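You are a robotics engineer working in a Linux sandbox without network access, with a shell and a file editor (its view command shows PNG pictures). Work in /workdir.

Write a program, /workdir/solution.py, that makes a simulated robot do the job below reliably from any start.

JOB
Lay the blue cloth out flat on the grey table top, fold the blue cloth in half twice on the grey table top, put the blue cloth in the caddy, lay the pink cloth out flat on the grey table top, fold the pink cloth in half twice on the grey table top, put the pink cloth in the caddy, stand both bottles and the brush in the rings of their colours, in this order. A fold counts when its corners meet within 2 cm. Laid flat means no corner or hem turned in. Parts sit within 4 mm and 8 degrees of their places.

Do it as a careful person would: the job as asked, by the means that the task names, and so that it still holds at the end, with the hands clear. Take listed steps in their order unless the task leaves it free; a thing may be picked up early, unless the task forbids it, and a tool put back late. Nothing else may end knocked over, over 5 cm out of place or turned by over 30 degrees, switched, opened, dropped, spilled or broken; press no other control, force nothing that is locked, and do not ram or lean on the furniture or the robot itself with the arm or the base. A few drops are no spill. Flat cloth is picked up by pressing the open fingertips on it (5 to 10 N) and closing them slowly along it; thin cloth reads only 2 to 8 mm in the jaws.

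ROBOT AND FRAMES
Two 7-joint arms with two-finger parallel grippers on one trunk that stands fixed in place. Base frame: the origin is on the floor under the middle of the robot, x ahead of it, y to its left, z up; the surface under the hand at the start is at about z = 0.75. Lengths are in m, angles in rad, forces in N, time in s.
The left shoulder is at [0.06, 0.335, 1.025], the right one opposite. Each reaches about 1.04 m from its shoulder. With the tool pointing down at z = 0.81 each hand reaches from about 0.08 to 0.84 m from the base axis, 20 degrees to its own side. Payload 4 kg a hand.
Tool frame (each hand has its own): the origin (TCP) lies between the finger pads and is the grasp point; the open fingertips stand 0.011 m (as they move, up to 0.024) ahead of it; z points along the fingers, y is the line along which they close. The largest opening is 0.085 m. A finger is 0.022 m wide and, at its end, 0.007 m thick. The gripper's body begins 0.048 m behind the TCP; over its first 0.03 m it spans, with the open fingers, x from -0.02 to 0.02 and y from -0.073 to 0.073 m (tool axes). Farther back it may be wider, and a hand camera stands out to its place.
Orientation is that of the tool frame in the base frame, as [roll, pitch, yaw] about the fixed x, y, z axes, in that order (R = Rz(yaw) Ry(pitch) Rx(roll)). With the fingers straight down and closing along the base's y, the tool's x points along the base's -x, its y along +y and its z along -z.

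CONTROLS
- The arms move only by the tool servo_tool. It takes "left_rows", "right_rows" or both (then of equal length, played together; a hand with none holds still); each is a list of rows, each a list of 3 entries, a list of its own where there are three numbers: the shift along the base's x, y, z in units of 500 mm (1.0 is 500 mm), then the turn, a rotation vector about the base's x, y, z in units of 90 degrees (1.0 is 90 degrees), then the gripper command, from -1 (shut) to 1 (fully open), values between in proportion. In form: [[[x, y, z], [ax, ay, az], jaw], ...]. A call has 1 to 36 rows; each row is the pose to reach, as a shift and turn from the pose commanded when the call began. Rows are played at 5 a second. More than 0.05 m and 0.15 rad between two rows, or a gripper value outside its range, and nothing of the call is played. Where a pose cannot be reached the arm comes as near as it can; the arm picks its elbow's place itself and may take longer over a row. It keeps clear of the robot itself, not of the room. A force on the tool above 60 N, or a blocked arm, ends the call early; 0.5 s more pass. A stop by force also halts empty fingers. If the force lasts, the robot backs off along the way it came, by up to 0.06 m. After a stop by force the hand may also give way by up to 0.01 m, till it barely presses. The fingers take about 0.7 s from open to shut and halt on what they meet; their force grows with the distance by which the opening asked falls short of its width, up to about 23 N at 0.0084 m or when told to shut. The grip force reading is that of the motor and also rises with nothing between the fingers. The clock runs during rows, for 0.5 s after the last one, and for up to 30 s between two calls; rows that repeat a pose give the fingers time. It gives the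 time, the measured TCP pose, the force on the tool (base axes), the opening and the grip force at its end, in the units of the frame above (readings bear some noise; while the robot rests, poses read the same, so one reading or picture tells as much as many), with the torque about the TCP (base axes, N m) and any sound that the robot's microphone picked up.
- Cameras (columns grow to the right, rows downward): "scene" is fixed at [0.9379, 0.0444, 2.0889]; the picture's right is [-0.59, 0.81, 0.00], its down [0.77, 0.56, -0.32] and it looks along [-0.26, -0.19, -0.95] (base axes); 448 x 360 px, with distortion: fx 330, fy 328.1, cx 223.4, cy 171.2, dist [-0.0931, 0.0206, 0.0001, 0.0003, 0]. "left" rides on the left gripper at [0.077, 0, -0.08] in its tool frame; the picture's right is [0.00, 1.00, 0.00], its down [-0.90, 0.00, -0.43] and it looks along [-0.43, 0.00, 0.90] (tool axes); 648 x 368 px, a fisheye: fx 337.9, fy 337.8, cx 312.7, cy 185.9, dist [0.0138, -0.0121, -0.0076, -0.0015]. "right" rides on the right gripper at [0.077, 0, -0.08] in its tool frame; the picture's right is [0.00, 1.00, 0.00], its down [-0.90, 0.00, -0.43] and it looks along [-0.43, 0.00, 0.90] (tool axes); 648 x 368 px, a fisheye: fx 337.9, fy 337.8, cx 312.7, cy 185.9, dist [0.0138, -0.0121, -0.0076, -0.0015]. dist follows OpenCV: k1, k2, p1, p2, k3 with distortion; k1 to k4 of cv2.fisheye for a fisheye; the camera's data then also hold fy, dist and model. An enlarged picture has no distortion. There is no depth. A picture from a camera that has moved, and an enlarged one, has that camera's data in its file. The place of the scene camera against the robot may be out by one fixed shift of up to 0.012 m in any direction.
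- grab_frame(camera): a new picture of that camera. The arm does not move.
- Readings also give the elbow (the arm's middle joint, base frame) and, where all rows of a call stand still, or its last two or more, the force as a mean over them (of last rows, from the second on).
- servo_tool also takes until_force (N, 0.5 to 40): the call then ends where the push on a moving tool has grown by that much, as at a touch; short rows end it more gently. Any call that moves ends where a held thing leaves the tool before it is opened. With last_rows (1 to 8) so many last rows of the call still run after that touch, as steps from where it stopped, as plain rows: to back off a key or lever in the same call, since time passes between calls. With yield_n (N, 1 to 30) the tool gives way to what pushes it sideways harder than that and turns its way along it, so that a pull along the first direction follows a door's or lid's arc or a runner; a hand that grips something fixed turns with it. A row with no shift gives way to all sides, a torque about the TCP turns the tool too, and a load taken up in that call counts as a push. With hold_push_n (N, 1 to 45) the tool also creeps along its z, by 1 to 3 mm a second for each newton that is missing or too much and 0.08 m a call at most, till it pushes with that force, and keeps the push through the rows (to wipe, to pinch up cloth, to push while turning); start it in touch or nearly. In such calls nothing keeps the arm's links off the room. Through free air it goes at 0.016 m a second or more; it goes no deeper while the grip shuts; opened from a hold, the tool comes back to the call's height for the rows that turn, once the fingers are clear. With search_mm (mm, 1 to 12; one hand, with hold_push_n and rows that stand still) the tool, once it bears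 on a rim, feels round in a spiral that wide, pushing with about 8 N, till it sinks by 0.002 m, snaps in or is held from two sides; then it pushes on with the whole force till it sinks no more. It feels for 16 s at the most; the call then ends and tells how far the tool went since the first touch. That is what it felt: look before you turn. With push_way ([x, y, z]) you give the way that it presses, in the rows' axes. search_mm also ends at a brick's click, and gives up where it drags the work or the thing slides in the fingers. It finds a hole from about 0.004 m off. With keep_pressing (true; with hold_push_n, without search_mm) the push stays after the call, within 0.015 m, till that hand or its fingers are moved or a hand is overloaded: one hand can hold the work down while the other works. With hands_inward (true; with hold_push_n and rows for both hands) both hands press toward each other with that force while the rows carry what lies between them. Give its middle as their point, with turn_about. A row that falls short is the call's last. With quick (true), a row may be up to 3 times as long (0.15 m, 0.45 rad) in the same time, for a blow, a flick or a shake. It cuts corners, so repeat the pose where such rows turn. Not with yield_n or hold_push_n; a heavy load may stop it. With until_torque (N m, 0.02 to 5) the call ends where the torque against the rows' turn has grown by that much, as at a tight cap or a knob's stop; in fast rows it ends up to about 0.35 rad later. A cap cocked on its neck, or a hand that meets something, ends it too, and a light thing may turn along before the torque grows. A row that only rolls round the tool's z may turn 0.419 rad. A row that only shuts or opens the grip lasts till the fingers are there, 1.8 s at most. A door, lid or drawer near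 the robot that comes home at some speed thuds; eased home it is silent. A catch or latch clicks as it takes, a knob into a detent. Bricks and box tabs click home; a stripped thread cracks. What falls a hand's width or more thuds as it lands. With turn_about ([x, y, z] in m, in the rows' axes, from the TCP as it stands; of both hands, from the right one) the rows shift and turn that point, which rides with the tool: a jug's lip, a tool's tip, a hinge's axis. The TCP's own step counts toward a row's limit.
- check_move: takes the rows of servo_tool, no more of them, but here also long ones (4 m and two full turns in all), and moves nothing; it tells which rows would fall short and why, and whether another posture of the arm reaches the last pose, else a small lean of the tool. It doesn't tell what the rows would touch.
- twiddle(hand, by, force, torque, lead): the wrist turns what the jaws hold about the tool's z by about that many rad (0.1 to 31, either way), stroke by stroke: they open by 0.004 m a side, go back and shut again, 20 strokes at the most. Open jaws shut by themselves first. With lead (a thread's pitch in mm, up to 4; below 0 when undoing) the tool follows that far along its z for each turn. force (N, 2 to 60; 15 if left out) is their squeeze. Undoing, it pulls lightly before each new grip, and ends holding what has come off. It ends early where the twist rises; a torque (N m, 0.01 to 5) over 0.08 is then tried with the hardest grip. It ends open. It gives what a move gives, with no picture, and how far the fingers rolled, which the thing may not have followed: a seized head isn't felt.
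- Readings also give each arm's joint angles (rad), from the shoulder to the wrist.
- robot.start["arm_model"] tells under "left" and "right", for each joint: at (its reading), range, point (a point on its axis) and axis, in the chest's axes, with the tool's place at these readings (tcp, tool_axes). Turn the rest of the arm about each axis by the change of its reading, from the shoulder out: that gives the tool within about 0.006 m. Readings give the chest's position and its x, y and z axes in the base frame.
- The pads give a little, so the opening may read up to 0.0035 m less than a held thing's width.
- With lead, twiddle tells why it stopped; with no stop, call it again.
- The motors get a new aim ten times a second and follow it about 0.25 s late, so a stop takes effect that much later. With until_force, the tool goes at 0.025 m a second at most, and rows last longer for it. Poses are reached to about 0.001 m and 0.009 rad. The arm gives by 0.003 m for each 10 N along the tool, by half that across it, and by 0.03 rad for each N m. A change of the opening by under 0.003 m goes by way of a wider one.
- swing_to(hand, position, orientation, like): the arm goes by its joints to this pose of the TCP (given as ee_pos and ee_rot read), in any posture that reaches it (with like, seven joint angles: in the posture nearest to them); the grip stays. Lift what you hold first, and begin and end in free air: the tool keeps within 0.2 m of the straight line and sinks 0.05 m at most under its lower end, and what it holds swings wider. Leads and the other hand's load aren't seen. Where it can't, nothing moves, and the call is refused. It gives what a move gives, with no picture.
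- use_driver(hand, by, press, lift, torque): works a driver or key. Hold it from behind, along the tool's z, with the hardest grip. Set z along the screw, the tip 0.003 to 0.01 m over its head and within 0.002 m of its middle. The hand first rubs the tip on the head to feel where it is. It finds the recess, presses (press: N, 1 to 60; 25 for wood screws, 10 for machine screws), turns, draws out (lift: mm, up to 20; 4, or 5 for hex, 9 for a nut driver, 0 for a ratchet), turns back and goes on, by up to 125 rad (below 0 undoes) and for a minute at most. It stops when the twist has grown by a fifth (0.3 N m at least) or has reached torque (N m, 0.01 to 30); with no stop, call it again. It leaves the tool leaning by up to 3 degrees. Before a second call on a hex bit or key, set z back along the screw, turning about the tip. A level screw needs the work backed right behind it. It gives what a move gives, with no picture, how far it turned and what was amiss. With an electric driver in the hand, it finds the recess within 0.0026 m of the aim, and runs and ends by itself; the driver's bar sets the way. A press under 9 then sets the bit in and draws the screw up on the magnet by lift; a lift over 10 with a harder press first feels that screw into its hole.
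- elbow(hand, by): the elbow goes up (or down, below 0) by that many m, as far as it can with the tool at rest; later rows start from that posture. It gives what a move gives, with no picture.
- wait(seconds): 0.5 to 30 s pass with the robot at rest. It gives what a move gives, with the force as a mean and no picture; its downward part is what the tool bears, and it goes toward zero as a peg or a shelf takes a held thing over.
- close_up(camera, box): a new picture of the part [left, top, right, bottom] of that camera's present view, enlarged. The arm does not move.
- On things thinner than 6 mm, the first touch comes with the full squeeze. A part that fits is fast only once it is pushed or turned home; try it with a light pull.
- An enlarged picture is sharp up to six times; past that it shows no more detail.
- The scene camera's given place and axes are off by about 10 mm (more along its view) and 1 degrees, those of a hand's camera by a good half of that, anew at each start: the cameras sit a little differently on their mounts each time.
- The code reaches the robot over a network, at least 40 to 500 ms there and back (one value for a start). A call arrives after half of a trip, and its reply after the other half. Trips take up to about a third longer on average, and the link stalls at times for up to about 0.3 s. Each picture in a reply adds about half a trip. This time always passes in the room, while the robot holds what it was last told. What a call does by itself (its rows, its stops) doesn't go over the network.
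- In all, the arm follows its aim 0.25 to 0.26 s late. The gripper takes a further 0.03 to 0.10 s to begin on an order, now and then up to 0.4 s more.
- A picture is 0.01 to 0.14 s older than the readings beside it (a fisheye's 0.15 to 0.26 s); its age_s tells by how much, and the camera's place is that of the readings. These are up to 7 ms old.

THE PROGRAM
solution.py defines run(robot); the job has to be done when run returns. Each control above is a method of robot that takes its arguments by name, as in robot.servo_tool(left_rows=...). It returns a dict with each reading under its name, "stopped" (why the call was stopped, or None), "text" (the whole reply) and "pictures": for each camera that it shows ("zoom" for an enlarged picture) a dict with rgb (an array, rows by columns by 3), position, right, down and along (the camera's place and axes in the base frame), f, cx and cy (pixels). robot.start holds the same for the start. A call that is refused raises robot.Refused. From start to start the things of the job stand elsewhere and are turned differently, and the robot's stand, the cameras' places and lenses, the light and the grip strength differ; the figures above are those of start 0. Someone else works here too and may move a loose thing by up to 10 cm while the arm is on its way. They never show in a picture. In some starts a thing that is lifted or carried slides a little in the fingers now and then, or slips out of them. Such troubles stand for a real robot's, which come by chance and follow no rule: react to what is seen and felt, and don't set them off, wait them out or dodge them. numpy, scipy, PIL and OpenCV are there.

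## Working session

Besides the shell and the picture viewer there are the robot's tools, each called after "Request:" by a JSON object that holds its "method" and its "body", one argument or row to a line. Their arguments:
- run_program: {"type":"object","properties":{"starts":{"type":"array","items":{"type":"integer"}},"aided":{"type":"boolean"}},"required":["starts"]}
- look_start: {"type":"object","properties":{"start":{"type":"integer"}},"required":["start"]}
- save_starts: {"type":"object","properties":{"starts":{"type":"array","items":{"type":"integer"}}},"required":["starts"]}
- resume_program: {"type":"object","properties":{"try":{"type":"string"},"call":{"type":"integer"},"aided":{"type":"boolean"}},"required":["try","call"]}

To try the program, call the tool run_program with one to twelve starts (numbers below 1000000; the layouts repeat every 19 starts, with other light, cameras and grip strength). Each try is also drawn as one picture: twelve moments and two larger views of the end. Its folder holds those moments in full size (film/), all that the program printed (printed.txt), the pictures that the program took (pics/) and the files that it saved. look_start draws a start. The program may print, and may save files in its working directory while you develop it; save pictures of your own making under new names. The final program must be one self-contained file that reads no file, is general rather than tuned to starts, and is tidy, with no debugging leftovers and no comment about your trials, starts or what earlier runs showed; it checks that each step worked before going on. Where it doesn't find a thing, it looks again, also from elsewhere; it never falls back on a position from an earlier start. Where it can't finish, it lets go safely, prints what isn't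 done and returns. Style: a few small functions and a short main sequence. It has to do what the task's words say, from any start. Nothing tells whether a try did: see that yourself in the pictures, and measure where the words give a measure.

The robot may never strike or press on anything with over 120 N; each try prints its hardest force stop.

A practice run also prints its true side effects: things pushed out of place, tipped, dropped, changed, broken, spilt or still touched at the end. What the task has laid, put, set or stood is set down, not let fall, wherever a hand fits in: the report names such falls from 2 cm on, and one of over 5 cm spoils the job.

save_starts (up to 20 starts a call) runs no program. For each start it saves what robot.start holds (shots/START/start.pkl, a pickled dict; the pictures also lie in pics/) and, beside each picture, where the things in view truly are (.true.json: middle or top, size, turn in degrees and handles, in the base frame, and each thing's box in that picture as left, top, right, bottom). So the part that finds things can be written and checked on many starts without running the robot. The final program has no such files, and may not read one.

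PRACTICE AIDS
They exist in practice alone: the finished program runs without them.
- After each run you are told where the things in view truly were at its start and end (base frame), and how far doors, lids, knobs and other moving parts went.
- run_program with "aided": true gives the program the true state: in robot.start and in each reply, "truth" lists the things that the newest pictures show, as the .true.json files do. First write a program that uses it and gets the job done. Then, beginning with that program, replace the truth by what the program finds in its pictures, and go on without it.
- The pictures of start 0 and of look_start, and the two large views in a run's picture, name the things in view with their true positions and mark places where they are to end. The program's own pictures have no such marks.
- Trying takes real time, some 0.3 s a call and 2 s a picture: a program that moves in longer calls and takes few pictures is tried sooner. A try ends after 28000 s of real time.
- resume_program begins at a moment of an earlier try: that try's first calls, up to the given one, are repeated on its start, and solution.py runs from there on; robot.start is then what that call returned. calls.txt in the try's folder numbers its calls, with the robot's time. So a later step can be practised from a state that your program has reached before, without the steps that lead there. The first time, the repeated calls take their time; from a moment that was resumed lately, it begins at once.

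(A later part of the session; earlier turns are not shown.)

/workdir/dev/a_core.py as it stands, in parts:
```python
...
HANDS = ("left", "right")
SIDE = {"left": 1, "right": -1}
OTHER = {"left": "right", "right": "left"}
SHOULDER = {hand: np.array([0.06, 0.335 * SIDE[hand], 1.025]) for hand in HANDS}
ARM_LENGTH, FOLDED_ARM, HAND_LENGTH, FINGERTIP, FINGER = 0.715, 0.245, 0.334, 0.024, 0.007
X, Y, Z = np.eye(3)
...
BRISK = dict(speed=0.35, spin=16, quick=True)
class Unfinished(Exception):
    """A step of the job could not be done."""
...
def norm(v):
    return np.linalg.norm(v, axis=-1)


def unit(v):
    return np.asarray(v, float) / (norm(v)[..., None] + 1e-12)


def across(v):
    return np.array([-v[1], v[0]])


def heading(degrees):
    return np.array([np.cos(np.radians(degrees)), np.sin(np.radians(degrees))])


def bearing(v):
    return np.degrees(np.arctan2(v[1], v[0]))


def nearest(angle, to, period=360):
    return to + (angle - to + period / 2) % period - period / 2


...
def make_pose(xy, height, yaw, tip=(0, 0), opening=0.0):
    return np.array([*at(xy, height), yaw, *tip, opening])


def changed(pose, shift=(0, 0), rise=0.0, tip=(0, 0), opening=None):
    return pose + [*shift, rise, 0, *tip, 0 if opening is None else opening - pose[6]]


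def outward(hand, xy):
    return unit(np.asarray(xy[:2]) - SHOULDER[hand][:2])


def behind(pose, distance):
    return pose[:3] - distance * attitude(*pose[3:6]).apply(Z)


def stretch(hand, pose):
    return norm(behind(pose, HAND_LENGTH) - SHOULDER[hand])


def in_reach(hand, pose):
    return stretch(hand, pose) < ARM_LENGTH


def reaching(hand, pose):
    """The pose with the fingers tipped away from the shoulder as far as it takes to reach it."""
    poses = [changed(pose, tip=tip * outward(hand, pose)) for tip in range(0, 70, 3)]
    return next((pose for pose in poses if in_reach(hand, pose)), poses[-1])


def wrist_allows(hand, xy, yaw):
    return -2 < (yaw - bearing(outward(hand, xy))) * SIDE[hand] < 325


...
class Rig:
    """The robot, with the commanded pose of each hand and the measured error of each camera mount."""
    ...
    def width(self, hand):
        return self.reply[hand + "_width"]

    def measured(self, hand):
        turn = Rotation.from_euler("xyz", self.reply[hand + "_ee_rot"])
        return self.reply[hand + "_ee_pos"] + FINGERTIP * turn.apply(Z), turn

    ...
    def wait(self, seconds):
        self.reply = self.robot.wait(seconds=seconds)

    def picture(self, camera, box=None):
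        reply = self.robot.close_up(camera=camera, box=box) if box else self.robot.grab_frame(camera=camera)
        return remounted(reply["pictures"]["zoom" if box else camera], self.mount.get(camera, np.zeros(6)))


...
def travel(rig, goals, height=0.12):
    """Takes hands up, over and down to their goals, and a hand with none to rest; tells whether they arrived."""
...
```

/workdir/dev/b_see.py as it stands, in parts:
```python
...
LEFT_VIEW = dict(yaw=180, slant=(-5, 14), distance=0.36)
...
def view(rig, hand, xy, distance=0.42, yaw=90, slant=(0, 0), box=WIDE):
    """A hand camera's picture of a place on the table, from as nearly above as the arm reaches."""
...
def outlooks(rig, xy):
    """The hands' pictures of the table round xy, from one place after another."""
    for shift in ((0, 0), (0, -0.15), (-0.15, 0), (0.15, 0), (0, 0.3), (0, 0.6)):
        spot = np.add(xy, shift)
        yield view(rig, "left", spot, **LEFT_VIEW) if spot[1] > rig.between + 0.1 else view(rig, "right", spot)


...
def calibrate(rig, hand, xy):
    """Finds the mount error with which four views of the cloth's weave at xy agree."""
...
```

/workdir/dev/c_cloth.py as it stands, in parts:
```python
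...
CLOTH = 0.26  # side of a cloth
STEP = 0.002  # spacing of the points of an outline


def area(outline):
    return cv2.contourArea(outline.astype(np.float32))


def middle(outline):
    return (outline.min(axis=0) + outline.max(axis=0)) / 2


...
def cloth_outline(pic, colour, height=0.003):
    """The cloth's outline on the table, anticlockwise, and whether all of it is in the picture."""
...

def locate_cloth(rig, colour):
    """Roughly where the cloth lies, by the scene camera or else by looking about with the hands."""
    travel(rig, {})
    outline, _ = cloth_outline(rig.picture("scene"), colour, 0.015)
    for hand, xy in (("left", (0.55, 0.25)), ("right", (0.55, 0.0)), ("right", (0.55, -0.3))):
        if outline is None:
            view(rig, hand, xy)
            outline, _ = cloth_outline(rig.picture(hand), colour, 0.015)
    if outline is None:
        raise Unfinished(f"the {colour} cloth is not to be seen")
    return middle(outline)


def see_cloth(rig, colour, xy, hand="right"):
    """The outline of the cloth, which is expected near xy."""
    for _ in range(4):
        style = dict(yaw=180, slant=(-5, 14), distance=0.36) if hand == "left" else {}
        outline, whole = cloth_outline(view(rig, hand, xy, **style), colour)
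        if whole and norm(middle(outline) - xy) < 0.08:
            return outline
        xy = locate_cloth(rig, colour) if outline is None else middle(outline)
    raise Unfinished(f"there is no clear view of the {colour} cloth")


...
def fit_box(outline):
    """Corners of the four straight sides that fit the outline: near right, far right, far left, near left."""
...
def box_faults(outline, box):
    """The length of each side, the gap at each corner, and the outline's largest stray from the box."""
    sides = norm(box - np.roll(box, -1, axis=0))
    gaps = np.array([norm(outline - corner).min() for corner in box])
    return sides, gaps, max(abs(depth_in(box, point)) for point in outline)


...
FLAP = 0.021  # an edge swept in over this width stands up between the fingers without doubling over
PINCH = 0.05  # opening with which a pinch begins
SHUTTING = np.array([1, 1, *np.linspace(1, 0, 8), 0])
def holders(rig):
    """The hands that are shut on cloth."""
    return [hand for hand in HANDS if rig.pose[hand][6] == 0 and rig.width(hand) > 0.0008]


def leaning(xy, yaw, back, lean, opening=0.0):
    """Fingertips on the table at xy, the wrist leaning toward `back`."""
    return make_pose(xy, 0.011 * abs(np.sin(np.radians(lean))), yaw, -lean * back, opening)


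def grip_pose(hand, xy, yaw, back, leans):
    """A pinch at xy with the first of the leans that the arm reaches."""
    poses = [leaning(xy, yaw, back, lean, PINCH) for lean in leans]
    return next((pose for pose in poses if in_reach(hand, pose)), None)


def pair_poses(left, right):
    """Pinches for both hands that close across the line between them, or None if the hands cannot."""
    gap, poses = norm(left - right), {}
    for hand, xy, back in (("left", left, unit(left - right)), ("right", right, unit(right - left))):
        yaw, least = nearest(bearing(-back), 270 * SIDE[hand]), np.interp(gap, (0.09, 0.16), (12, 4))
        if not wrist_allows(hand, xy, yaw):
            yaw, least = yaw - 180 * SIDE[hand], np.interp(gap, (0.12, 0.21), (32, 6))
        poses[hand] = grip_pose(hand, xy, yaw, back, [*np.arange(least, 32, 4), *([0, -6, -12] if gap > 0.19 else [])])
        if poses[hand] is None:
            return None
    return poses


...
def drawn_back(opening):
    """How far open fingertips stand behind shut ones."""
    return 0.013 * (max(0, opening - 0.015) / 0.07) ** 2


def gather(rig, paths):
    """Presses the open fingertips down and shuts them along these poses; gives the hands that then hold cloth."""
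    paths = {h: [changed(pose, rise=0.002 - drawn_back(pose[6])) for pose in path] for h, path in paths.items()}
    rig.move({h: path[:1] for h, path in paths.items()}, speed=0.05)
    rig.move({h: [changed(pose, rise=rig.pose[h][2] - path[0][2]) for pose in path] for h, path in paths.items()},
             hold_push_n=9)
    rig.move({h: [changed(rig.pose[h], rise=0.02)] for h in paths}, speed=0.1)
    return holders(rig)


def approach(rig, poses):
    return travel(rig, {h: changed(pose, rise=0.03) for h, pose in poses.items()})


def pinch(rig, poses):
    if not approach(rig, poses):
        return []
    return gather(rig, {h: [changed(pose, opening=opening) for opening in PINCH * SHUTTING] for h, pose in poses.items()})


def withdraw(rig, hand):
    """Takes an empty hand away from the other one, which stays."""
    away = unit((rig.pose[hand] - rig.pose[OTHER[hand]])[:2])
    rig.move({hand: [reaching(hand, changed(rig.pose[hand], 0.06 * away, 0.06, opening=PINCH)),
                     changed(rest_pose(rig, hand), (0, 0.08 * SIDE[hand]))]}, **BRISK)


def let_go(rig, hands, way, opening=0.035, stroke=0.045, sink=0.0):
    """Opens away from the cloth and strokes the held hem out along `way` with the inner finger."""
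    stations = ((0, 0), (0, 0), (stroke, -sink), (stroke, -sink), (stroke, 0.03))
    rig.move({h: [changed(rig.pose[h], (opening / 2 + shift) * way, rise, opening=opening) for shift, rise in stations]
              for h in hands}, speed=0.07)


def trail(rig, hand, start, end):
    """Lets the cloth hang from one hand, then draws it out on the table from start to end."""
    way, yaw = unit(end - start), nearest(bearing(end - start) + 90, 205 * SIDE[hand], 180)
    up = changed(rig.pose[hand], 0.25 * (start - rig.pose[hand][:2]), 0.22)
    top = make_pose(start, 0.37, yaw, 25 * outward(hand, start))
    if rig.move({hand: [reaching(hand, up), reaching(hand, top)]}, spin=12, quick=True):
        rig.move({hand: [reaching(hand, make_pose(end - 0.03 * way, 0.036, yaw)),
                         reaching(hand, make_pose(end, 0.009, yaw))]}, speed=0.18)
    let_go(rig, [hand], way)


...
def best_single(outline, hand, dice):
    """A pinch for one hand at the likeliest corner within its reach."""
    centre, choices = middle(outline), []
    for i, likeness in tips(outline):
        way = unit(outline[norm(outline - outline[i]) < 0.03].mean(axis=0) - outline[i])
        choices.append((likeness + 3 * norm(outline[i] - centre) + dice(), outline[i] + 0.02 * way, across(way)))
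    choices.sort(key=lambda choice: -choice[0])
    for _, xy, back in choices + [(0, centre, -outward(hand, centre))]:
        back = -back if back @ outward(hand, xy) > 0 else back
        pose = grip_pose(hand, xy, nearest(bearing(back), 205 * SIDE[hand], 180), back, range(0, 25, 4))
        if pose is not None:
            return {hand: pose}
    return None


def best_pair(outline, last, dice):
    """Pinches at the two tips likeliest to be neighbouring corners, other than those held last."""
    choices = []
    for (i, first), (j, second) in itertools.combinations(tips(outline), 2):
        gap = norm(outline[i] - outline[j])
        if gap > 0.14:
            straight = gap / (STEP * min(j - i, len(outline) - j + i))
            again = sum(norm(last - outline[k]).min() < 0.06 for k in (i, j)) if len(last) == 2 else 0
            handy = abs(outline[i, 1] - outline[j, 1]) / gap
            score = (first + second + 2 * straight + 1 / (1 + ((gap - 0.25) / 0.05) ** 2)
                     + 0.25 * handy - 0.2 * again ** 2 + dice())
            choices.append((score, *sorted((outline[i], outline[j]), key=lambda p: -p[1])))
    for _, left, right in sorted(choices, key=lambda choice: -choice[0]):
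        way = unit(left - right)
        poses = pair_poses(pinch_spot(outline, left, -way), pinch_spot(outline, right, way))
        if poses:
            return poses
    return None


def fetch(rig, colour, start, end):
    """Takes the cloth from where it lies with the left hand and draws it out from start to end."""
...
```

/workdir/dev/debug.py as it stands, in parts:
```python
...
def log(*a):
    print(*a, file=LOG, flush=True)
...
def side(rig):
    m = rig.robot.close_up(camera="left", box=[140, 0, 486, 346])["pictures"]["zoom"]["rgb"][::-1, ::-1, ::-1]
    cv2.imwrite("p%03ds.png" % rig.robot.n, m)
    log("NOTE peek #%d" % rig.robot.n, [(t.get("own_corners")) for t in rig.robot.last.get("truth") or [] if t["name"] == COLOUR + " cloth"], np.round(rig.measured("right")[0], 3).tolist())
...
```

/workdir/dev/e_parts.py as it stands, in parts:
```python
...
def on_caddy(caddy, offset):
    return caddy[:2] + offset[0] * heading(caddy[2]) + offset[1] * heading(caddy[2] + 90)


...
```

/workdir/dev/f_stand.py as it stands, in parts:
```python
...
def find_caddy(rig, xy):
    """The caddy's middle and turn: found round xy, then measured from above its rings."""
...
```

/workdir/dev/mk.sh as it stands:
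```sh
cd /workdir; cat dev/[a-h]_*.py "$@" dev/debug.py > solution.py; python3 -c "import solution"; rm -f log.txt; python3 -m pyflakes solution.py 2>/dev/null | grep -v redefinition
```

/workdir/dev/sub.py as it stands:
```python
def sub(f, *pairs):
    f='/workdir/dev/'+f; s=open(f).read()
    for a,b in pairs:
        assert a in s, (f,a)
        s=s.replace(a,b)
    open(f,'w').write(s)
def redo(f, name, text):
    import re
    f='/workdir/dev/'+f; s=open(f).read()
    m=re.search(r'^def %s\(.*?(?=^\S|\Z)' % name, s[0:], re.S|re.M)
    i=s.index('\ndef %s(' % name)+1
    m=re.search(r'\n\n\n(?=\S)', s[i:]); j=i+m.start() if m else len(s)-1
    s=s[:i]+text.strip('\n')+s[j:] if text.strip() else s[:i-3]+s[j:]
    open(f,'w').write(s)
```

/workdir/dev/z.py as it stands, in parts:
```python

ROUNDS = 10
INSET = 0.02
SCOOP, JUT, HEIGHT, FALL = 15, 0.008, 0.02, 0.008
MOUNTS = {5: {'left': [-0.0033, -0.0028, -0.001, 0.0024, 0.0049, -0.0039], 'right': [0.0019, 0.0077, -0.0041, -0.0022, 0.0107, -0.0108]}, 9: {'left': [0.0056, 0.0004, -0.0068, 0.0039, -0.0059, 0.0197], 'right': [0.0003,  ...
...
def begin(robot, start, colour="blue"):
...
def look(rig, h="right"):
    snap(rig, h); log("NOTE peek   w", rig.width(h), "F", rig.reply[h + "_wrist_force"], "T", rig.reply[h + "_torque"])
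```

```bash
cd /workdir; python3 dev/brief.py 050; python3 dev/brief.py 043; grep -h "NOTE peek #\|^SEEN" runs/061_start6/log.txt | sed 's/0\.\([0-9]\)/.\1/g; s/, / /g' | cut -c1-220
```

```text
050_start0 
  pink t=18 4#12:24 w2.8 
  blue t=44 6#24:32 w2.2 7#34:41 18#67:40 w1.6,1.9 20#81:60 (propped [0.0084, 0.0085]) w6.9,2.3 21#93:100{96 z13} w2.4,2.1 22#104:97{94 z15} w29.1 23#111:96{93 z15} (propped [0.0053, 0.0071]) w2.5,0.0 (propped [0.0068]) w1.8 24#127:42
050_start11 
  pink t=18 4#12:27 w2.2 !#22 travel l m82  the arm was blocked (upper  
  blue t=55 8#28:30 w2.2 9#38:33 20#71:32 w0.0,1.8 21#82:38 (propped [0.0083]) w1.9,2.4 23#97:45 (propped [0.0084]) w2.2,2.5 !#103 move l m77 the arm was blocked (upper a !#103 move r m74 the arm was blocked (upper a !#104 move l m296 the arm was blocked (upper a !#104 move r m293 the arm was blocked (upper a 25#111:34 (propped [0.0102]) w2.1,1.8 26#123:70 w1.7,2.0 27#134:98{97 z13} w28.9 28#141:97{95 z13} w2.0,2.1 29#152:50{F1 15,17} (propped [0.0048]) w2.1,2.0 30#164:26 w2.6 31#175:25{F2 43/42}
050_start14 
  pink t=15 4#12:27 (propped [0.0089]) w7.5 
  blue t=41 6#25:33 w2.1 7#35:37 18#68:37 (propped [0.007]) w1.9,2.3 19#80:59 (propped [0.0063]) w1.9,2.4 20#92:70 !#93 travel l m109  !#93 travel r m88  21#96:70 !#97 travel l m98  !#97 travel r m91  22#100:70 w2.0,2.0 23#111:88 (propped [0.0084]) w7.7,1.9 24#123:86 (propped [0.0089]) w1.7,2.1 !#131 move l m399 the held thing left the tool !#131 move r m400 the held thing left the tool Sr (CRASH <run_path>.Unfinished: the blue cloth is not to be seen)
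050_start16 
  blue t=14 4#12:29 w2.0 5#22:36 16#55:37 (propped [0.008]) w1.6,1.9 18#70:57 w1.9,2.1 19#81:55 (propped [0.0081]) w1.9,2.5 20#93:81 w2.1,1.8 21#104:98{95 z13} w28.4 22#111:96{94 z13} w1.9,1.1 23#122:51{F1 12,39} w2.2,1.4 24#133:27{F2 50/50} (propped [0.0063]) w1.3 25#145:28{F1 38,18}
050_start2 
  pink t=13 4#12:31 w1.9 
  blue t=42 6#24:29 w2.3 7#34:37 18#67:36 (propped [0.006, 0.007]) w2.0,1.7 19#79:73 (propped [0.0052]) w1.6,2.0 20#91:97{95 z16} w28.3 21#98:96{94 z16} w2.1,1.6 22#109:50{F1 11,2} w0.8,2.1 w2.1 23#123:27 (propped [0.0059]) w2.4 24#135:29{F2 35/34}
050_start5 
  pink t=16 4#12:31 (propped [0.0061]) w2.1 
  blue t=52 8#29:27 w1.8 9#39:45 20#72:46 (propped [0.0085]) w2.0,2.8 21#84:68 (propped [0.0057]) w2.2,2.0 22#96:96{94 z14} w28.9 23#103:96{93 z14} w1.5,1.6 24#114:50{F1 17,13} w2.4,1.7 25#125:26 w2.9 26#136:25{F2 21/21}
050_start6 
  pink t=15 4#12:26 (propped [0.0089]) w3.1 
  blue t=47 6#25:26 w2.4 7#35:37 18#68:34 w3.2,2.3 19#79:51 w1.9,2.2 20#90:100{97 z13} w28.8 21#97:99{95 z13} (propped [0.0052]) w1.6,2.1 22#109:51{F1 2,16} (propped [0.0055]) w1.4,1.4 23#121:27{F2 47/47} w2.3 24#132:28{F2 34/34}
050_start9 
  pink t=19 4#12:31 w2.1 
  blue t=46 6#24:31 w2.0 7#34:52 18#67:51 (propped [0.008]) w1.5,1.7 20#82:61 (propped [0.0052, 0.0065]) w2.7,2.4 21#94:74 (propped [0.008]) w2.0,2.9 22#106:90 (propped [0.0066]) w2.3,2.0 23#118:98{96 z14} w2.0,2.1 24#129:95{93 z17} (propped [0.0064]) w2.4,2.8 25#141:98{96 z16} w2.7,2.1 26#152:94{91 z14} (propped [0.0065]) w2.1,2.1 27#164:97{95 z20} (propped [0.0082, 0.0067]) w1.8,2.2 28#176:96{93 z15} w2.8,2.5 (CRASH <run_path>.Unfinished: the blue cloth does not lie flat)
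043_start11 
  pink t=17 4#12:27 w8.2 
  blue t=41 6#24:30 w2.3 7#34:45 18#67:44 w1.7,2.0 20#81:45 w2.0,2.2 21#92:71 w1.8,2.2 22#103:91{89 z21} w2.3,2.0 23#114:100{97 z16} w2.0,2.2 24#125:100{97 z12} w2.3,2.0 25#136:100{98 z15} !#137 travel l m107  Sr 26#141:100{98 z15} w1.8,2.2 27#150:52{F1 11,22} w1.5,1.8 (b 883) w1.7 (b 1595) w1.8 (b 2472) !#164 travel r m135 : the arm was blocked (hand  !#164 travel l m240 : the arm was blocked (hand  Sl 32#170:49
043_start14 
  pink t=14 4#12:27 w1.9 
  blue t=38 6#24:33 w1.9 7#34:40 18#67:40 w1.8,1.8 19#78:72 w0.0,10.3 20#89:46 w2.1,7.2 22#103:58 w2.2,1.9 23#114:99{97 z14} w2.1,2.1 24#125:90 w2.1,1.9 25#136:98{97 z15} Sr w33.7 26#144:97{95 z14} w1.5,1.5 27#153:46{F1 45,20} w1.8,1.9 (b 1211) w3.8 (b 0) !#164 lay_over l m53  !#164 lay_over r m47  Sl 31#170:25{F2 47/34} w2.4 32#180:25{F2 68/52}
043_start16 
  blue t=14 4#12:29 w2.0 5#22:42 16#55:43 w2.0,2.4 17#66:48 w2.1,2.5 18#77:74 w2.0,2.1 19#88:100{97 z14} Sr w34.0 20#96:99{95 z14} w1.4,1.2 21#105:51{F1 2,9} !#106 travel l m113  !#106 travel r m110  22#109:51{F1 2,9}
043_start2 
  pink t=13 4#12:31 w2.3 
  blue t=42 6#24:29 w2.4 8#37:45 19#70:45 w2.0,8.4 20#81:80 w1.4,1.7 21#92:99{96 z22} w8.7,1.8 22#103:100{98 z13} Sr w33.9 23#111:100{96 z13} w1.9,1.4 24#120:51{F1 2,12} w1.9,1.7 (b 1535) w1.2 (b 1630) w2.1 (b 521) !#134 travel r m121 : the arm was blocked (hand  !#134 travel l m247 : the arm was blocked (hand  Sl !#138 travel r m60  29#140:44
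043_start5 
  pink t=15 4#12:31 w1.7 
  blue t=46 8#28:27 w1.7 9#38:46 20#71:47 w2.2,2.0 21#83:99{97 z14} w2.2,2.1 22#94:100{97 z23} w1.9,2.5 23#105:100{98 z15} w1.8,2.1 24#116:100{97 z17} Sr w33.7 25#124:98{95 z17} w1.5,1.8 26#133:51{F1 19,9} w1.5,1.7 (b 963) w2.3 (b 1653) w2.5 (b 0) !#148 lay_over l m46  the arm was blocked (upper  !#148 lay_over r m39  the arm was blocked (upper  !#150 second_fold l m39 the arm was blocked (upper a !#150 second_fold r m34 the arm was blocked (upper a Sl 31#154:27{F2 27/26} w8.6 32#164:31{F1 27,37}
043_start9 
  pink t=19 4#12:31 w2.3 
  blue t=51 6#24:31 w1.9 7#34:50 18#67:50 w1.6,2.8 19#78:67 w1.5,1.8 20#89:99{96 z23} w2.1,1.9 21#100:98{95 z22} w1.3,2.0 22#111:100{98 z13} w1.9,1.5 23#122:100{99 z24} w1.9,0.0 24#133:59 w8.4,1.3 26#147:51 w1.9,2.6 27#158:98{96 z13} w34.1 28#165:98{95 z13} w2.5,1.8 29#174:50{F1 8,19} !#175 travel l m104  !#175 travel r m103  30#178:50{F1 8,19}
SEEN k000 #11 t=199 blue cover 1.00 [[263 260 259 263] [4 6 5 4] 6] [[.648 .162 .763] [.397 .167 .751] [.39 -.098 .748] [.647 -.1 .751]] .97 .763
NOTE peek #15 [[[.648 .162 .763] [.419 .163 .781] [.412 -.097 .779] [.647 -.1 .751]]] [.419 .148 .768]
NOTE peek #16 [[[.648 .162 .763] [.419 .163 .781] [.412 -.097 .779] [.647 -.1 .751]]] [.412 -.075 .767]
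NOTE peek #19 [[[.399 .169 .73] [.623 .163 .784] [.622 -.098 .782] [.382 -.094 .737]]] [.622 -.075 .77]
NOTE peek #21 [[[.398 .169 .73] [.638 .166 .752] [.638 -.099 .754] [.384 -.094 .735]]] [.673 -.076 .801]
SEEN k001 #25 t=228 blue cover .94 [[237 264 244 262] [3 1 1 4] 8] [[.398 .169 .73] [.638 .166 .752] [.638 -.099 .754] [.384 -.094 .735]] .94 .755
NOTE peek #29 [[[.411 .166 .751] [.629 .171 .752] [.638 -.094 .754] [.407 -.096 .768]]] [.415 .147 .77]
NOTE peek #30 [[[.411 .166 .751] [.629 .171 .752] [.638 -.094 .754] [.407 -.096 .768]]] [.421 -.073 .768]
NOTE peek #32 [[[.597 .165 .755] [.627 .17 .752] [.648 -.094 .754] [.591 -.096 .767]]] [.607 -.075 .769]
NOTE peek #34 [[[.599 .166 .754] [.627 .17 .751] [.648 -.094 .754] [.591 -.088 .766]]] [.658 -.075 .8]
SEEN k002 #38 t=250 blue cover .47 [[120 263 117 270] [3 0 1 2] 3] [[.599 .166 .754] [.627 .17 .751] [.648 -.094 .754] [.591 -.088 .766]] .46 .772
NOTE peek #44 [[[.582 .165 .775] [.595 .171 .753] [.644 -.088 .754] [.587 -.081 .766]]] [.556 .11 .77]
NOTE peek #46 [[[.588 .163 .782] [.616 .148 .758] [.647 -.082 .754] [.589 -.075 .765]]] [.604 .147 .757]
NOTE peek #48 [[[.606 -.067 .798] [.632 -.063 .769] [.647 -.083 .752] [.588 -.079 .763]]] [.545 -.073 .775]
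NOTE peek #50 [[[.613 -.111 .751] [.636 -.089 .772] [.648 -.083 .752] [.586 -.081 .753]]] [.55 -.123 .804]
SEEN k003 #54 t=278 blue cover .25 [[125 146 123 134] [2 15 2 3] 13] [[.613 -.111 .751] [.636 -.089 .772] [.648 -.083 .752] [.586 -.081 .753]] .24 .773
```

```bash
cd /workdir; grep -E "#(18|19|20|21|22|23|98|99|100|101|102|103) " runs/050_start11/log.txt | cut -c1-230; grep -A2 -E "#(22|103) t.*NOTOK" runs/050_start11/log.txt | grep TEXT | cut -c1-400; echo; grep -A1 -E "#(93) " runs/050_start14/log.txt | cut -c1-500; for s in 0 11 14 16 2 5 6 9; do echo $s $(grep " left " runs/050_start$s/log.txt | grep -o "^ *#[0-9]* t=[0-9]* w[0-9]* [a-z_]* .* elb [0-9.]*" | awk '{print $NF, $1, $4, $9}' | sort -n | tail -3); done
```

```text
   #18 t=40 w64 trail left 0.584 0.327 0.759 270 0 0 0.000 miss 1 w 0.0022 F [0.3, -0.5, 0.0] q 0.4 0.9 0.8 1.6 -0.7 1.0 -1.0 elb 0.19  
   #19 t=43 w69 let_go left 0.533 0.327 0.789 270 0 0 0.040 miss 1 w 0.0399 F [-0.6, -0.6, -0.1] q 0.5 0.8 0.8 1.8 -0.7 0.9 -1.0 elb 0.19  
   #20 t=45 w70 travel left 0.520 0.200 1.010 250 0 0 0.085 miss 1 w 0.0851 F [-0.1, -0.2, -0.2] q 0.8 0.5 0.9 1.4 -0.4 1.4 -1.1 elb 0.18  
   #21 pic 5 scene
   #22 t=50 w73 travel left 0.550 0.297 1.050 90 -0 -15 0.085 miss 82 w 0.0851 F [-0.3, 0.2, 0.2] q -0.5 0.5 -0.8 1.3 0.2 1.4 0.7 elb 0.43 NOTOK in row 11 (left hand): the arm was blocked (upper arm on something outsi
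   #98 t=204 w342 travel left 0.507 0.007 0.783 134 9 -10 0.050 miss 1 w 0.05 F [0.0, -0.6, 0.3] q 0.2 0.8 -0.7 1.7 0.8 0.6 -0.4 elb 0.28  
   #98 t=204 w342 travel right 0.634 -0.126 0.781 -226 -3 3 0.050 miss 3 w 0.0504 F [-0.2, -0.3, -0.1] q 0.7 1.1 0.8 1.1 -0.8 1.3 -0.7 elb -0.11  
   #99 t=206 w344 gather left 0.507 0.007 0.751 134 9 -10 0.050 miss 1 w 0.0506 F [-0.3, -0.5, -0.3] q 0.2 0.9 -0.6 1.7 0.8 0.5 -0.5 elb 0.27  
   #99 t=206 w344 gather right 0.634 -0.126 0.750 -226 -3 3 0.050 miss 1 w 0.0504 F [0.1, -0.6, 0.6] q 0.7 1.1 0.8 1.2 -0.8 1.2 -0.6 elb -0.10  
   #100 t=215 w376 press left 0.507 0.007 0.755 134 9 -10 0.000 miss 5 w 0.0022 F [0.9, 0.1, 9.5] q 0.2 0.9 -0.6 1.7 0.8 0.5 -0.5 elb 0.27  
   #100 t=215 w376 press right 0.634 -0.126 0.753 -226 -3 3 0.000 miss 4 w 0.0084 F [1.9, 0.7, 9.0] q 0.7 1.1 0.8 1.2 -0.8 1.2 -0.6 elb -0.10  
   #101 t=222 w402 press right 0.634 -0.126 0.753 -226 -3 3 0.000 miss 3 w 0.0031 F [-1.3, -0.7, 10.4] q 0.7 1.1 0.8 1.2 -0.8 1.2 -0.6 elb -0.10  
   #102 t=223 w406 gather left 0.507 0.007 0.780 134 9 -10 0.000 miss 7 w 0.0022 F [0.0, 0.8, -0.2] q 0.2 0.8 -0.6 1.7 0.8 0.6 -0.4 elb 0.27  
   #102 t=223 w406 gather right 0.634 -0.126 0.778 -226 -3 3 0.000 miss 7 w 0.0025 F [0.5, 0.4, 0.5] q 0.7 1.1 0.8 1.2 -0.8 1.3 -0.6 elb -0.11  
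   #103 t=225 w413 move left 0.460 0.062 1.040 90 0 -20 0.000 miss 77 w 0.0022 F [-1.1, -1.0, 0.1] q -0.4 0.7 -1.3 1.7 0.5 1.0 0.6 elb 0.44 NOTOK in row 9 (left hand): the arm was blocked (upper arm on something outsid
   #103 t=225 w413 move right 0.460 -0.122 1.040 -270 0 8 0.000 miss 74 w 0.0025 F [0.3, -1.1, 1.2] q 1.1 0.6 1.2 1.6 -0.7 1.3 -1.4 elb -0.12 NOTOK in row 9 (left hand): the arm was blocked (upper arm on something outsid
     TEXT left joints allow a turn about the tool's z of: [2.967, -4.189] | the left upper arm leant on something, up to 42 N | stops so far: 1 | stopped in row 11 (left hand): the arm was blocked (upper arm on something outside); the commanded pose is now the measured one
     TEXT left joints allow a turn about the tool's z of: [2.967, -4.363] | right joints allow a turn about the tool's z of: [2.094, -4.887] | the left upper arm leant on something, up to 26 N | stops so far: 2 | stopped in row 9 (left hand): the arm was blocked (upper arm on something outside); the commanded pose is now the measured one

   #93 t=186 w363 travel left 0.410 0.015 0.781 176 6 -0 0.050 miss 109 w 0.05 F [-0.6, -0.3, -0.5] q 0.4 0.5 -0.4 1.7 0.3 0.9 -1.0 elb 0.25 NOTOK 
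   #93 t=186 w363 travel right 0.625 -0.002 0.781 -184 -4 0 0.050 miss 88 w 0.0503 F [0.3, 0.3, -0.2] q 0.7 1.1 0.7 0.7 -0.6 1.6 -0.4 elb -0.10 NOTOK 
     TEXT left hand out of reach, approached as far as the arm can: row 7 (row 7: the arm would meet the other arm; short by 0.032 m and 0.122 rad) | left joints allow a turn about the tool's z of: [4.887, -3.316] | right joints allow a turn about the tool's z of: [0.524, -3.665]
0 0.27 #90 let_go 90 0.33 #87 move 90 0.34 #88 move 90
11 0.43 #22 travel 90 0.44 #103 move 90 0.44 #104 move 90
14 0.50 #132 let_go 90 0.52 #131 move 90 0.53 #139 travel 90
16 0.43 #15 press 139 0.43 #16 gather 139 0.44 #14 gather 139
2 0.48 #28 gather 156 0.49 #26 gather 156 0.49 #27 press 156
5 0.34 #32 press 294 0.34 #33 gather 294 0.49 #23 travel 90
6 0.26 #119 travel 250 0.26 #19 trail 270 0.29 #18 trail 270
9 0.46 #27 press 163 0.46 #28 gather 163 0.47 #26 gather 163
```

View /workdir/start0/pics/000_scene.png

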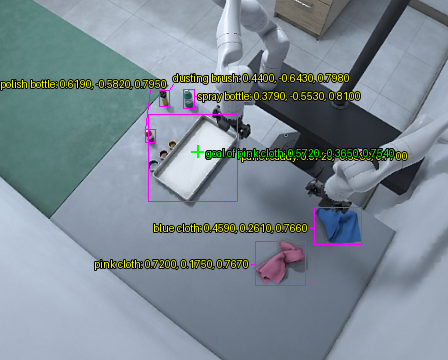

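```bash
cd /workdir; cp dev/c_cloth.py dev/old/c_cloth_061.py; cp dev/d_fold.py dev/old/d_fold_061.py; cp dev/a_core.py dev/old/a_core_061.py
python3 - <<'E'
import sys; sys.path.insert(0,'dev')
from sub import *
redo('a_core.py','wrist_allows','''
def handy(hand, xy, yaw):
    """A yaw that closes the fingers as nearly that way as the wrist allows with the elbow kept in."""
    most = 320 + SIDE[hand] * bearing(outward(hand, xy))
    return SIDE[hand] * np.clip(nearest(SIDE[hand] * yaw, (205 + most) / 2, 180), 205, most)
''')
redo('c_cloth.py','locate_cloth','''
def locate_cloth(rig, colour):
    """Roughly where the cloth lies, by the scene camera or else by looking about with the hands."""
    travel(rig, {})
    for pic in itertools.chain([rig.picture("scene")], outlooks(rig, (0.55, rig.between + 0.25))):
        outline, _ = cloth_outline(pic, colour, 0.015)
        if outline is not None:
            return middle(outline)
    raise Unfinished(f"the {colour} cloth is not to be seen")
''')
sub('b_see.py',("(0.15, 0), (0, 0.3), (0, 0.6)):\n        spot = np.add(xy, shift)","(0.15, 0), (0, 0.3), (0, 0.6)):\n        spot = np.add(xy, np.multiply(shift, (1, np.sign(rig.between - xy[1]))))"))
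sub('c_cloth.py',('''        style = dict(yaw=180, slant=(-5, 14), distance=0.36) if hand == "left" else {}
        outline, whole = cloth_outline(view(rig, hand, xy, **style), colour)''','''        outline, whole = cloth_outline(view(rig, hand, xy, **(LEFT_VIEW if hand == "left" else {})), colour)'''))
redo('c_cloth.py','grip_pose','''
def grip_pose(hand, xy, back, leans):
    """A pinch at xy that closes across `back`, with the first of the leans that the arm reaches."""
    yaw = handy(hand, xy, bearing(back))
    poses = [leaning(xy, yaw, heading(nearest(yaw, bearing(back), 180)), lean, PINCH) for lean in leans]
    return next((pose for pose in poses if FOLDED_ARM < stretch(hand, pose) < ARM_LENGTH), None)
''')
redo('c_cloth.py','pair_poses','''
def pair_poses(left, right):
    """Pinches for both hands that close across the line between them, or None if the hands cannot."""
    gap, way = norm(left - right), unit(left - right)
    leans = [*np.arange(np.interp(gap, (0.09, 0.16), (12, 4)), 32, 4), *([0, -6, -12] if gap > 0.19 else [])]
    poses = {hand: grip_pose(hand, xy, SIDE[hand] * way, leans) for hand, xy in zip(HANDS, (left, right))}
    return poses if way[1] > 0.55 and all(pose is not None for pose in poses.values()) else None
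''')
sub('c_cloth.py',("way, yaw = unit(end - start), nearest(bearing(end - start) + 90, 205 * SIDE[hand], 180)","way, yaw = unit(end - start), handy(hand, end, bearing(end - start) + 90)"),
 ("pose = grip_pose(hand, xy, nearest(bearing(back), 205 * SIDE[hand], 180), back, range(0, 25, 4))","pose = grip_pose(hand, xy, back, range(0, 25, 4))"),
 ("            handy = abs(outline[i, 1] - outline[j, 1]) / gap","            abreast = abs(outline[i, 1] - outline[j, 1]) / gap"),("0.25 * handy","0.25 * abreast"))
redo('c_cloth.py','spread','''
def lay_down(rig, place):
    """Draws the cloth out at its place if a hand still holds it."""
    for hand in holders(rig)[:1]:
        withdraw(rig, OTHER[hand])
        trail(rig, hand, place + [0, 0.03 - 0.14 * SIDE[hand]], place + [0, 0.03 + 0.12 * SIDE[hand]])


def spread(rig, place, front):
    """Lifts the cloth with both hands, pulls it taut and draws it onto the table over the front edge."""
    top, far = (place[0] - 0.06, CLOTH + 0.03, 0), place[0] + CLOTH / 2

    def pose(hand, gap, lean, x, height, tip):
        y = place[1] + max(0, gap - 0.22) / 2 + SIDE[hand] * gap / 2
        return make_pose((x, y), height, 270 * SIDE[hand], (tip, -lean * SIDE[hand]))

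    def path(hand, gap, stations):
        lean = next((lean for lean in range(8, 26, 2) if in_reach(hand, pose(hand, gap, lean, far + 0.04, 0.04, 0))), 26)
        return [reaching(hand, pose(hand, gap, lean, *station)) for station in stations]

    def move(gap, *stations, **options):
        return rig.move({hand: path(hand, gap, stations) for hand in HANDS}, **options)

    def apart():
        return norm(rig.pose["left"][:2] - rig.pose["right"][:2])
    if move(apart(), (top[0], 0.22, 0), top):
        if apart() < 0.16:
            rig.wait(0.5)
        move(1.36 * CLOTH, top, speed=0.025, until_force=3)
    if len(holders(rig)) == 2 and move(apart() - 0.006, (front - 0.05, 0.27, -15), (front - 0.05, 0.18, -20),
                                       (far - 0.07, 0.026, 0), (far - 0.025, 0.006, 0), speed=0.15):
        let_go(rig, HANDS, X[:2])
''')
redo('c_cloth.py','is_flat','')
redo('c_cloth.py','flatten','')
E
tail -15 dev/c_cloth.py
cat > dev/d_fold.py <<'E'


# ---------------------------------------------------------------- taking and laying an edge

def feel_front(rig):
    """Where the table's front edge is, by touching it from the robot's side."""
    start = make_pose((0.21, 0), -0.006, -270)
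    travel(rig, {"right": changed(start, rise=0.03)})
    rig.move({"right": [start, changed(start, (0.3, 0))]}, until_force=4)
    rig.move({"right": [rig.pose["right"]] * 3}, hold_push_n=4, push_way=X.tolist())
    edge = rig.measured("right")[0][0] + FINGER
    log("NOTE front %.4f" % edge)
    rig.move({"right": [changed(rig.pose["right"], (-0.01, 0)), changed(rig.pose["right"], (-0.01, 0), 0.04)]})
    return edge


def inward(box, ends):
    way = across(unit(box[ends[0]] - box[ends[1]]))
    return way * np.sign(way @ (box.mean(axis=0) - box[ends[0]]))


def spanning(goals, corners):
    """The two goals, drawn together or apart till the corners span them."""
    return goals.mean(axis=0) + (goals - goals.mean(axis=0)) * norm(corners[0] - corners[1]) / norm(goals[0] - goals[1])


def edge_grips(corners, way, leans):
    """For each hand a pose on the edge between the corners, a little in from its own one."""
    grips = {}
    for hand, corner, lean in zip(HANDS, corners, leans):
        back = across(way) * np.sign((corner - corners.mean(axis=0)) @ across(way))
        grips[hand] = leaning(corner - INSET * back, nearest(bearing(-back), 140 * SIDE[hand]), back, lean)
    return grips


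def sweep(hand, clamp, way, depth, front):
    """Poses in which the inner finger stays on the cloth while the outer one turns its edge up.

    At the table's edge the outer finger begins below the top, and so gets under a hem that lies flat."""
    def pose(opening, tilt, lean=0):
        return changed(clamp, -opening / 2 * heading(tilt)[0] * way, 0.011 * heading(lean)[1] - opening / 2 * heading(tilt)[1],
                       tilt * way + [0, lean * SIDE[hand]], opening)

    if front is None:
        return [pose(opening, 0) for opening in (depth + 0.012) * SHUTTING]
    ledge = np.clip(clamp[0] - front, 0.012, depth)
    lean = next(lean for lean in range(60) if stretch(hand, pose(depth + 0.014, SCOOP, lean)) > FOLDED_ARM)
    openings = [*(ledge + 0.002 + (depth + 0.012 - ledge) * SHUTTING[:-1]), *(ledge - 0.001 * np.arange(-1, 3)), 0.005, 0, 0]
    tilts = np.interp(openings, (ledge - 0.002, ledge + 0.002), (0, SCOOP))
    return [pose(opening, tilt, lean) for opening, tilt in zip(openings, tilts)]


def take_edge(rig, grips, way, depth, front=None):
    """Sweeps that much of an edge into the fingers, or a little more where it must; tells whether they hold it."""
    for extra in (0, 0.004, 0.01):
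        paths = {h: sweep(h, changed(grip, (depth + extra) * way), way, depth + extra, front) for h, grip in grips.items()}
        if not extra and not approach(rig, {h: path[0] for h, path in paths.items()}):
            break
        held = gather(rig, paths, 0.012 * way)
        grips = {h: grip for h, grip in grips.items() if h not in held}
        if not grips:
            return True
    return False


def take_near_hem(rig, box, front):
    return take_edge(rig, edge_grips(box[NEAR], inward(box, NEAR), (2, 2)), inward(box, NEAR), FLAP, front)


def lay_poses(corners, goals, way, leans, fall):
    """Where the hands must hold the edge for its corners to fall on the goals, that far ahead of the fingers."""
    grips = edge_grips(spanning(goals, corners), way, leans)
    return {h: changed(grips[h], -fall * way, HEIGHT) for h in HANDS}


def carry_edge(rig, paths):
    """Carries the held edge along these poses; tells whether both hands kept it."""
    return rig.move({h: [reaching(h, pose) for pose in path] for h, path in paths.items()}, 0.12) and len(holders(rig)) == 2


def lay(rig, paths, way):
    """Carries the held edge along these poses and lets it fall along `way`; tells whether that was done."""
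    kept = carry_edge(rig, paths)
    if kept:
        look(rig, "left")
        let_go(rig, HANDS, way, 0.05, 0.025, HEIGHT - 0.012)
    return kept


# ---------------------------------------------------------------- flattening, folding and stowing

def hem_at(rig, x):
    return np.array([(x, rig.between + SIDE[hand] * CLOTH / 2) for hand in HANDS])


def has_near_hem(outline):
    """Whether the cloth lies open, with a whole hem toward the robot."""
    sides, gaps, _ = box_faults(outline, fit_box(outline))
    return area(outline) > 0.8 * CLOTH ** 2 and abs(sides[3] - CLOTH) < 0.012 and gaps[NEAR].max() < 0.0095


def is_flat(outline):
    sides, gaps, stray = box_faults(outline, fit_box(outline))
    return np.abs(sides - CLOTH).max() < 0.011 and gaps.max() < 0.008 and stray < 0.01


def slide_to_edge(rig, colour, outline, front):
    """Presses on the near corners and slides them till they jut over the table's edge; gives the box then, or None."""
    goals = hem_at(rig, front - JUT)
    for _ in range(3):
        box = fit_box(outline)
        starts, ends = ({h: changed(grip, 0.025 * way, 0.002) for h, grip in edge_grips(corners, way, (-8, 4)).items()}
                        for corners, way in ((box[NEAR], inward(box, NEAR)), (spanning(goals, box[NEAR]), X[:2])))
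        if approach(rig, starts):
            rig.move({h: [starts[h]] for h in HANDS}, speed=0.05)
            rig.move({h: [starts[h], ends[h]] for h in HANDS}, speed=0.05, hold_push_n=4)
            rig.move({h: [changed(ends[h], rise=0.03)] for h in HANDS}, speed=0.1)
        outline = see_cloth(rig, colour, goals.mean(axis=0) + [CLOTH / 2, 0])
        if not has_near_hem(outline):
            break
        if np.abs(fit_box(outline)[NEAR] - goals)[:, 0].max() < 0.0055:
            return fit_box(outline)
    return None


def square_up(rig, box, place, front):
    """Lifts the cloth by its near hem and draws it onto the table over the front edge."""
    stations = ((front + 0.1, 0.15, 0), (front + 0.12, 0.27, 0), (front - 0.05, 0.26, -20), (front - 0.05, 0.16, -20),
                (front + 0.1, 0.04, 0))
    if take_near_hem(rig, box, front):
        ends = lay_poses(box[NEAR], hem_at(rig, place[0] + CLOTH / 2), X[:2], (2, 2), HEM_FALL)
        lay(rig, {h: [*(changed(end, (x - end[0], 0), height - HEIGHT, (tip, 0)) for x, height, tip in stations), end]
                  for h, end in ends.items()}, X[:2])


def shake_out(rig, outline, place, front, last, dice):
    """Pinches the likeliest corners and spreads the cloth by them; gives the places where it let them go."""
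    poses = best_pair(outline, last, dice) or best_single(outline, "left", dice) or best_single(outline, "right", dice)
    if poses and len(pinch(rig, poses)) == 2:
        spread(rig, place, front)
        if not holders(rig):
            return np.array([rig.pose[h][:2] - [0.075, 0] for h in HANDS])
    return []


def flatten(rig, colour, place, front):
    """Spreads the cloth again and again, by ever better corners and at last by a hem, till it lies flat; gives its outline."""
    random, last, squared = np.random.default_rng(int(rig.reply["time"])), [], 0
    for attempt in range(ROUNDS):
        lay_down(rig, place)
        outline = see_cloth(rig, colour, place)
        if squared and is_flat(outline):
            return outline
        if squared < 3 and has_near_hem(outline):
            box, last, squared = slide_to_edge(rig, colour, outline, front), [], squared + 1
            if box is not None:
                log("NOTE square")
                square_up(rig, box, place, front)
        else:
            last, squared = shake_out(rig, outline, place, front, last, lambda: random.normal(0, min(0.3, 0.04 * attempt))), 0
    raise Unfinished(f"the {colour} cloth does not lie flat")


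def edge_ahead(rig, hand, colour, goal, way):
    """The goal, moved along `way` to where the hand's camera now shows the cloth's edge."""
    outline, _ = cloth_outline(rig.picture(hand), colour)
    if outline is None:
        return goal
    abreast = outline[np.abs((outline - rig.pose[hand][:2]) @ across(way)) < 0.008]
    shift = np.max((abreast - goal) @ way, initial=-1)
    log("NOTE ahead %.0f" % (1000 * shift))
    return goal + shift * way * (abs(shift) < 0.04)


def fold_over(rig, colour, corners, goals, way, leans, fall):
    """Carries the held corners in an arc, looks again at the goals and lets the corners fall on them."""
    starts, ends = dict(rig.pose), lay_poses(corners, goals, way, leans, fall)
    if not carry_edge(rig, {h: [changed(starts[h] + share * (ends[h] - starts[h]), rise=rise)
                                for share, rise in ((0.2, 0.035), (0.5, 0.05), (0.8, 0.03))] for h in HANDS}):
        return False
    rig.wait(0.5)
    goals = np.array([edge_ahead(rig, hand, colour, goal, way) for hand, goal in zip(HANDS, goals)])
    return lay(rig, {h: [end] for h, end in lay_poses(corners, goals, way, leans, fall).items()}, way)


def first_fold(rig, colour, box, front):
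    """Lays the near hem, which juts over the table's edge, on the far one."""
    return take_near_hem(rig, box, front) and fold_over(rig, colour, box[NEAR], box[FAR], -inward(box, FAR), (2, 2), HEM_FALL)


def second_fold(rig, colour, box):
    """Lays the left end on the right one.

    The right hand lifts the end at its fold; the left one slips a finger under it and slides it to the corners."""
    way, along = inward(box, LEFT), unit(box[3] - box[2])

    def under(inset, depth, opening=0.07, rise=0.0):
        slope, tip = heading(35), 35 * way + np.interp(inset, (INSET, 0.075), (0, 8)) * along
        pose = make_pose(box[2] + inset * along + (depth + opening / 2 * slope[0]) * way,
                         0.002 + (FINGER + opening / 2) * slope[1] + rise, nearest(bearing(along), 180), tip, opening)
        return np.r_[behind(pose, -drawn_back(opening)), pose[3:]]

    if not take_edge(rig, {"right": edge_grips(box[LEFT], way, (0, 14))["right"]}, way, FLAP):
        return False
    low = changed(rig.pose["right"], -0.012 * way)
    high = changed(low, 0.008 * way, 0.015, -6 * along)
    rig.move({"right": [high], "left": [under(0.07, -0.02, rise=0.06)]}, **BRISK)
    rig.move({"left": [under(0.07, -0.006), under(0.07, 0.026)]}, speed=0.07)
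    rig.move({"left": [under(INSET, FLAP), *(under(INSET, FLAP, 0.07 * share) for share in SHUTTING[2:])],
              "right": [changed(low, tip=-8 * along)] * (len(SHUTTING) - 1)}, speed=0.04)
    log("WIDTHS", [rig.width(h) for h in HANDS])
    look(rig, "left")
    return fold_over(rig, colour, box[LEFT], box[RIGHT], -inward(box, RIGHT), (0, 22), END_FALL)


def stow(rig, box, caddy, along):
    """Takes the folded cloth by its last fold and draws it over the caddy's rim, to lie that far along the caddy."""
    way, xy = inward(box, LEFT), box[LEFT].mean(axis=0)
    grips = (leaning(xy, nearest(bearing(way) + 90, -180, 180), -across(way), lean) for lean in range(0, 90, 4))
    if not take_edge(rig, {"right": next(grip for grip in grips if in_reach("right", grip))}, way, 0.027):
        return False
    look(rig, "right")
    stations = ((0.2, 0.15), (0.14, 0.13), (0.06, 0.115), (-0.03, 0.035), (-0.045, 0.014))
    path = [changed(rig.pose["right"], 0.03 * way, 0.05), changed(rig.pose["right"], 0.06 * way, 0.12),
            *(make_pose(on_caddy(caddy, (along, side)), height, nearest(caddy[2], -180, 180)) for side, height in stations)]
    rig.move({"right": [reaching("right", pose) for pose in path]}, speed=0.1)
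    look(rig, "right")
    pose = changed(rig.pose["right"], opening=0.022)
    return rig.move({"right": [pose, pose, pose, changed(pose, rise=0.05)]}, speed=0.05)


def folded_box(rig, colour, xy, width):
    """The box of the cloth near xy if it is a clean one, half a cloth deep and that wide; else None."""
    outline = see_cloth(rig, colour, xy)
    sides, gaps, stray = box_faults(outline, fit_box(outline))
    return fit_box(outline) if np.abs(sides - [CLOTH / 2, width] * 2).max() < 0.022 and stray < 0.02 else None


def fold_and_stow(rig, colour, place, front, caddy, along):
    """One go at laying the cloth flat, folding it twice and putting it in the caddy; tells whether all went well."""
    box = slide_to_edge(rig, colour, flatten(rig, colour, place, front), front)
    if box is None or not first_fold(rig, colour, box, front):
        return False
    box = folded_box(rig, colour, box[FAR].mean(axis=0) - [CLOTH / 4, 0], CLOTH)
    if box is None or not second_fold(rig, colour, box):
        return False
    caddy = find_caddy(rig, caddy[:2])
    box = folded_box(rig, colour, box[RIGHT].mean(axis=0) + [0, CLOTH / 4], CLOTH / 2)
    if box is None or not stow(rig, box, caddy, along):
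        return False
    return folded_box(rig, colour, on_caddy(caddy, (along, 0)), CLOTH / 2) is not None
E
python3 - <<'E'
import sys; sys.path.insert(0,'/workdir/dev')
from sub import *
sub('c_cloth.py',("def gather(rig, paths):","def gather(rig, paths, shift=(0, 0)):"),("changed(rig.pose[h], rise=0.02)] for h in paths}","changed(rig.pose[h], shift, 0.02)] for h in paths}"),
("STEP = 0.002  # spacing of the points of an outline\n","STEP = 0.002  # spacing of the points of an outline\nNEAR, FAR, LEFT, RIGHT = [3, 0], [2, 1], [2, 3], [1, 0]  # the sides of a box, the left hand's corner first\n"))
sub('z.py',("SCOOP, JUT, HEIGHT, FALL = 15, 0.008, 0.02, 0.008","SCOOP, JUT, HEIGHT, HEM_FALL, END_FALL = 15, 0.008, 0.02, 0.02, 0.031"),("ROUNDS = 10","ROUNDS = 9"),
('; log("NOTE peek   w", rig.width(h), "F", rig.reply[h + "_wrist_force"], "T", rig.reply[h + "_torque"])',''))
E
cat > dev/x_blue.py <<'E'
def run(robot):
    global COLOUR
    rig = Rig(robot)
    caddy = find_caddy(rig, SHOULDER["right"][:2] + [0.55, 0])
    rig.between = max(-0.03, caddy[1] + 0.29)
    front = feel_front(rig)
    place = np.array([max(0.5, front + 0.16), rig.between])
    log("BEGIN", caddy.tolist(), place.tolist(), front)
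    if locate_cloth(rig, "pink")[1] < place[1] + 0.3:
        fetch(rig, "pink", caddy[:2] + [0.25, 0.69], caddy[:2] + [0.06, 0.69])
    COLOUR = "blue"
    fetch(rig, "blue", place + [0, -0.13], place + [0, 0.13])
    xy = middle(see_cloth(rig, "blue", place))
    for hand in HANDS:
        calibrate(rig, hand, xy)
    log("NOTE done", fold_and_stow(rig, "blue", place, front, caddy, 0.082))
E
cat > dev/x.py <<'E'
def run(robot):
    rig, caddy, place, colour = begin(robot, 6)
    y0 = rig.between
    for f, y, flip in ((0.25, 0.125, 0), (0.25, 0.125, 180), (0.3, 0.075, 0)):
        rig.between = y
        grips = edge_grips(hem_at(rig, f - JUT), X[:2], (2, 2)); grips["left"][3] -= flip
        paths = {h: sweep(h, changed(g, (FLAP, 0)), X[:2], FLAP, f) for h, g in grips.items()}
        travel(rig, {}); approach(rig, {h: p[0] for h, p in paths.items()}); rig.move({h: p[:1] for h, p in paths.items()}, speed=0.1); rig.move(paths, speed=0.1)
    rig.between = y0
    log("NOTE done", fold_and_stow(rig, "blue", place, 0.4, caddy, 0.082))
E
sh dev/mk.sh dev/z.py dev/x.py
```

```text
        if poses:
            return poses
    return None


def fetch(rig, colour, start, end):
    """Takes the cloth from where it lies with the left hand and draws it out from start to end."""
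    random = np.random.default_rng(0)
    xy = locate_cloth(rig, colour)
    for attempt in range(6):
        outline = see_cloth(rig, colour, xy, "left")
        xy, poses = middle(outline), best_single(outline, "left", lambda: random.normal(0, 0.2 * attempt))
        if poses and pinch(rig, poses):
            return trail(rig, "left", start, end)
    raise Unfinished(f"the {colour} cloth could not be picked up")
```

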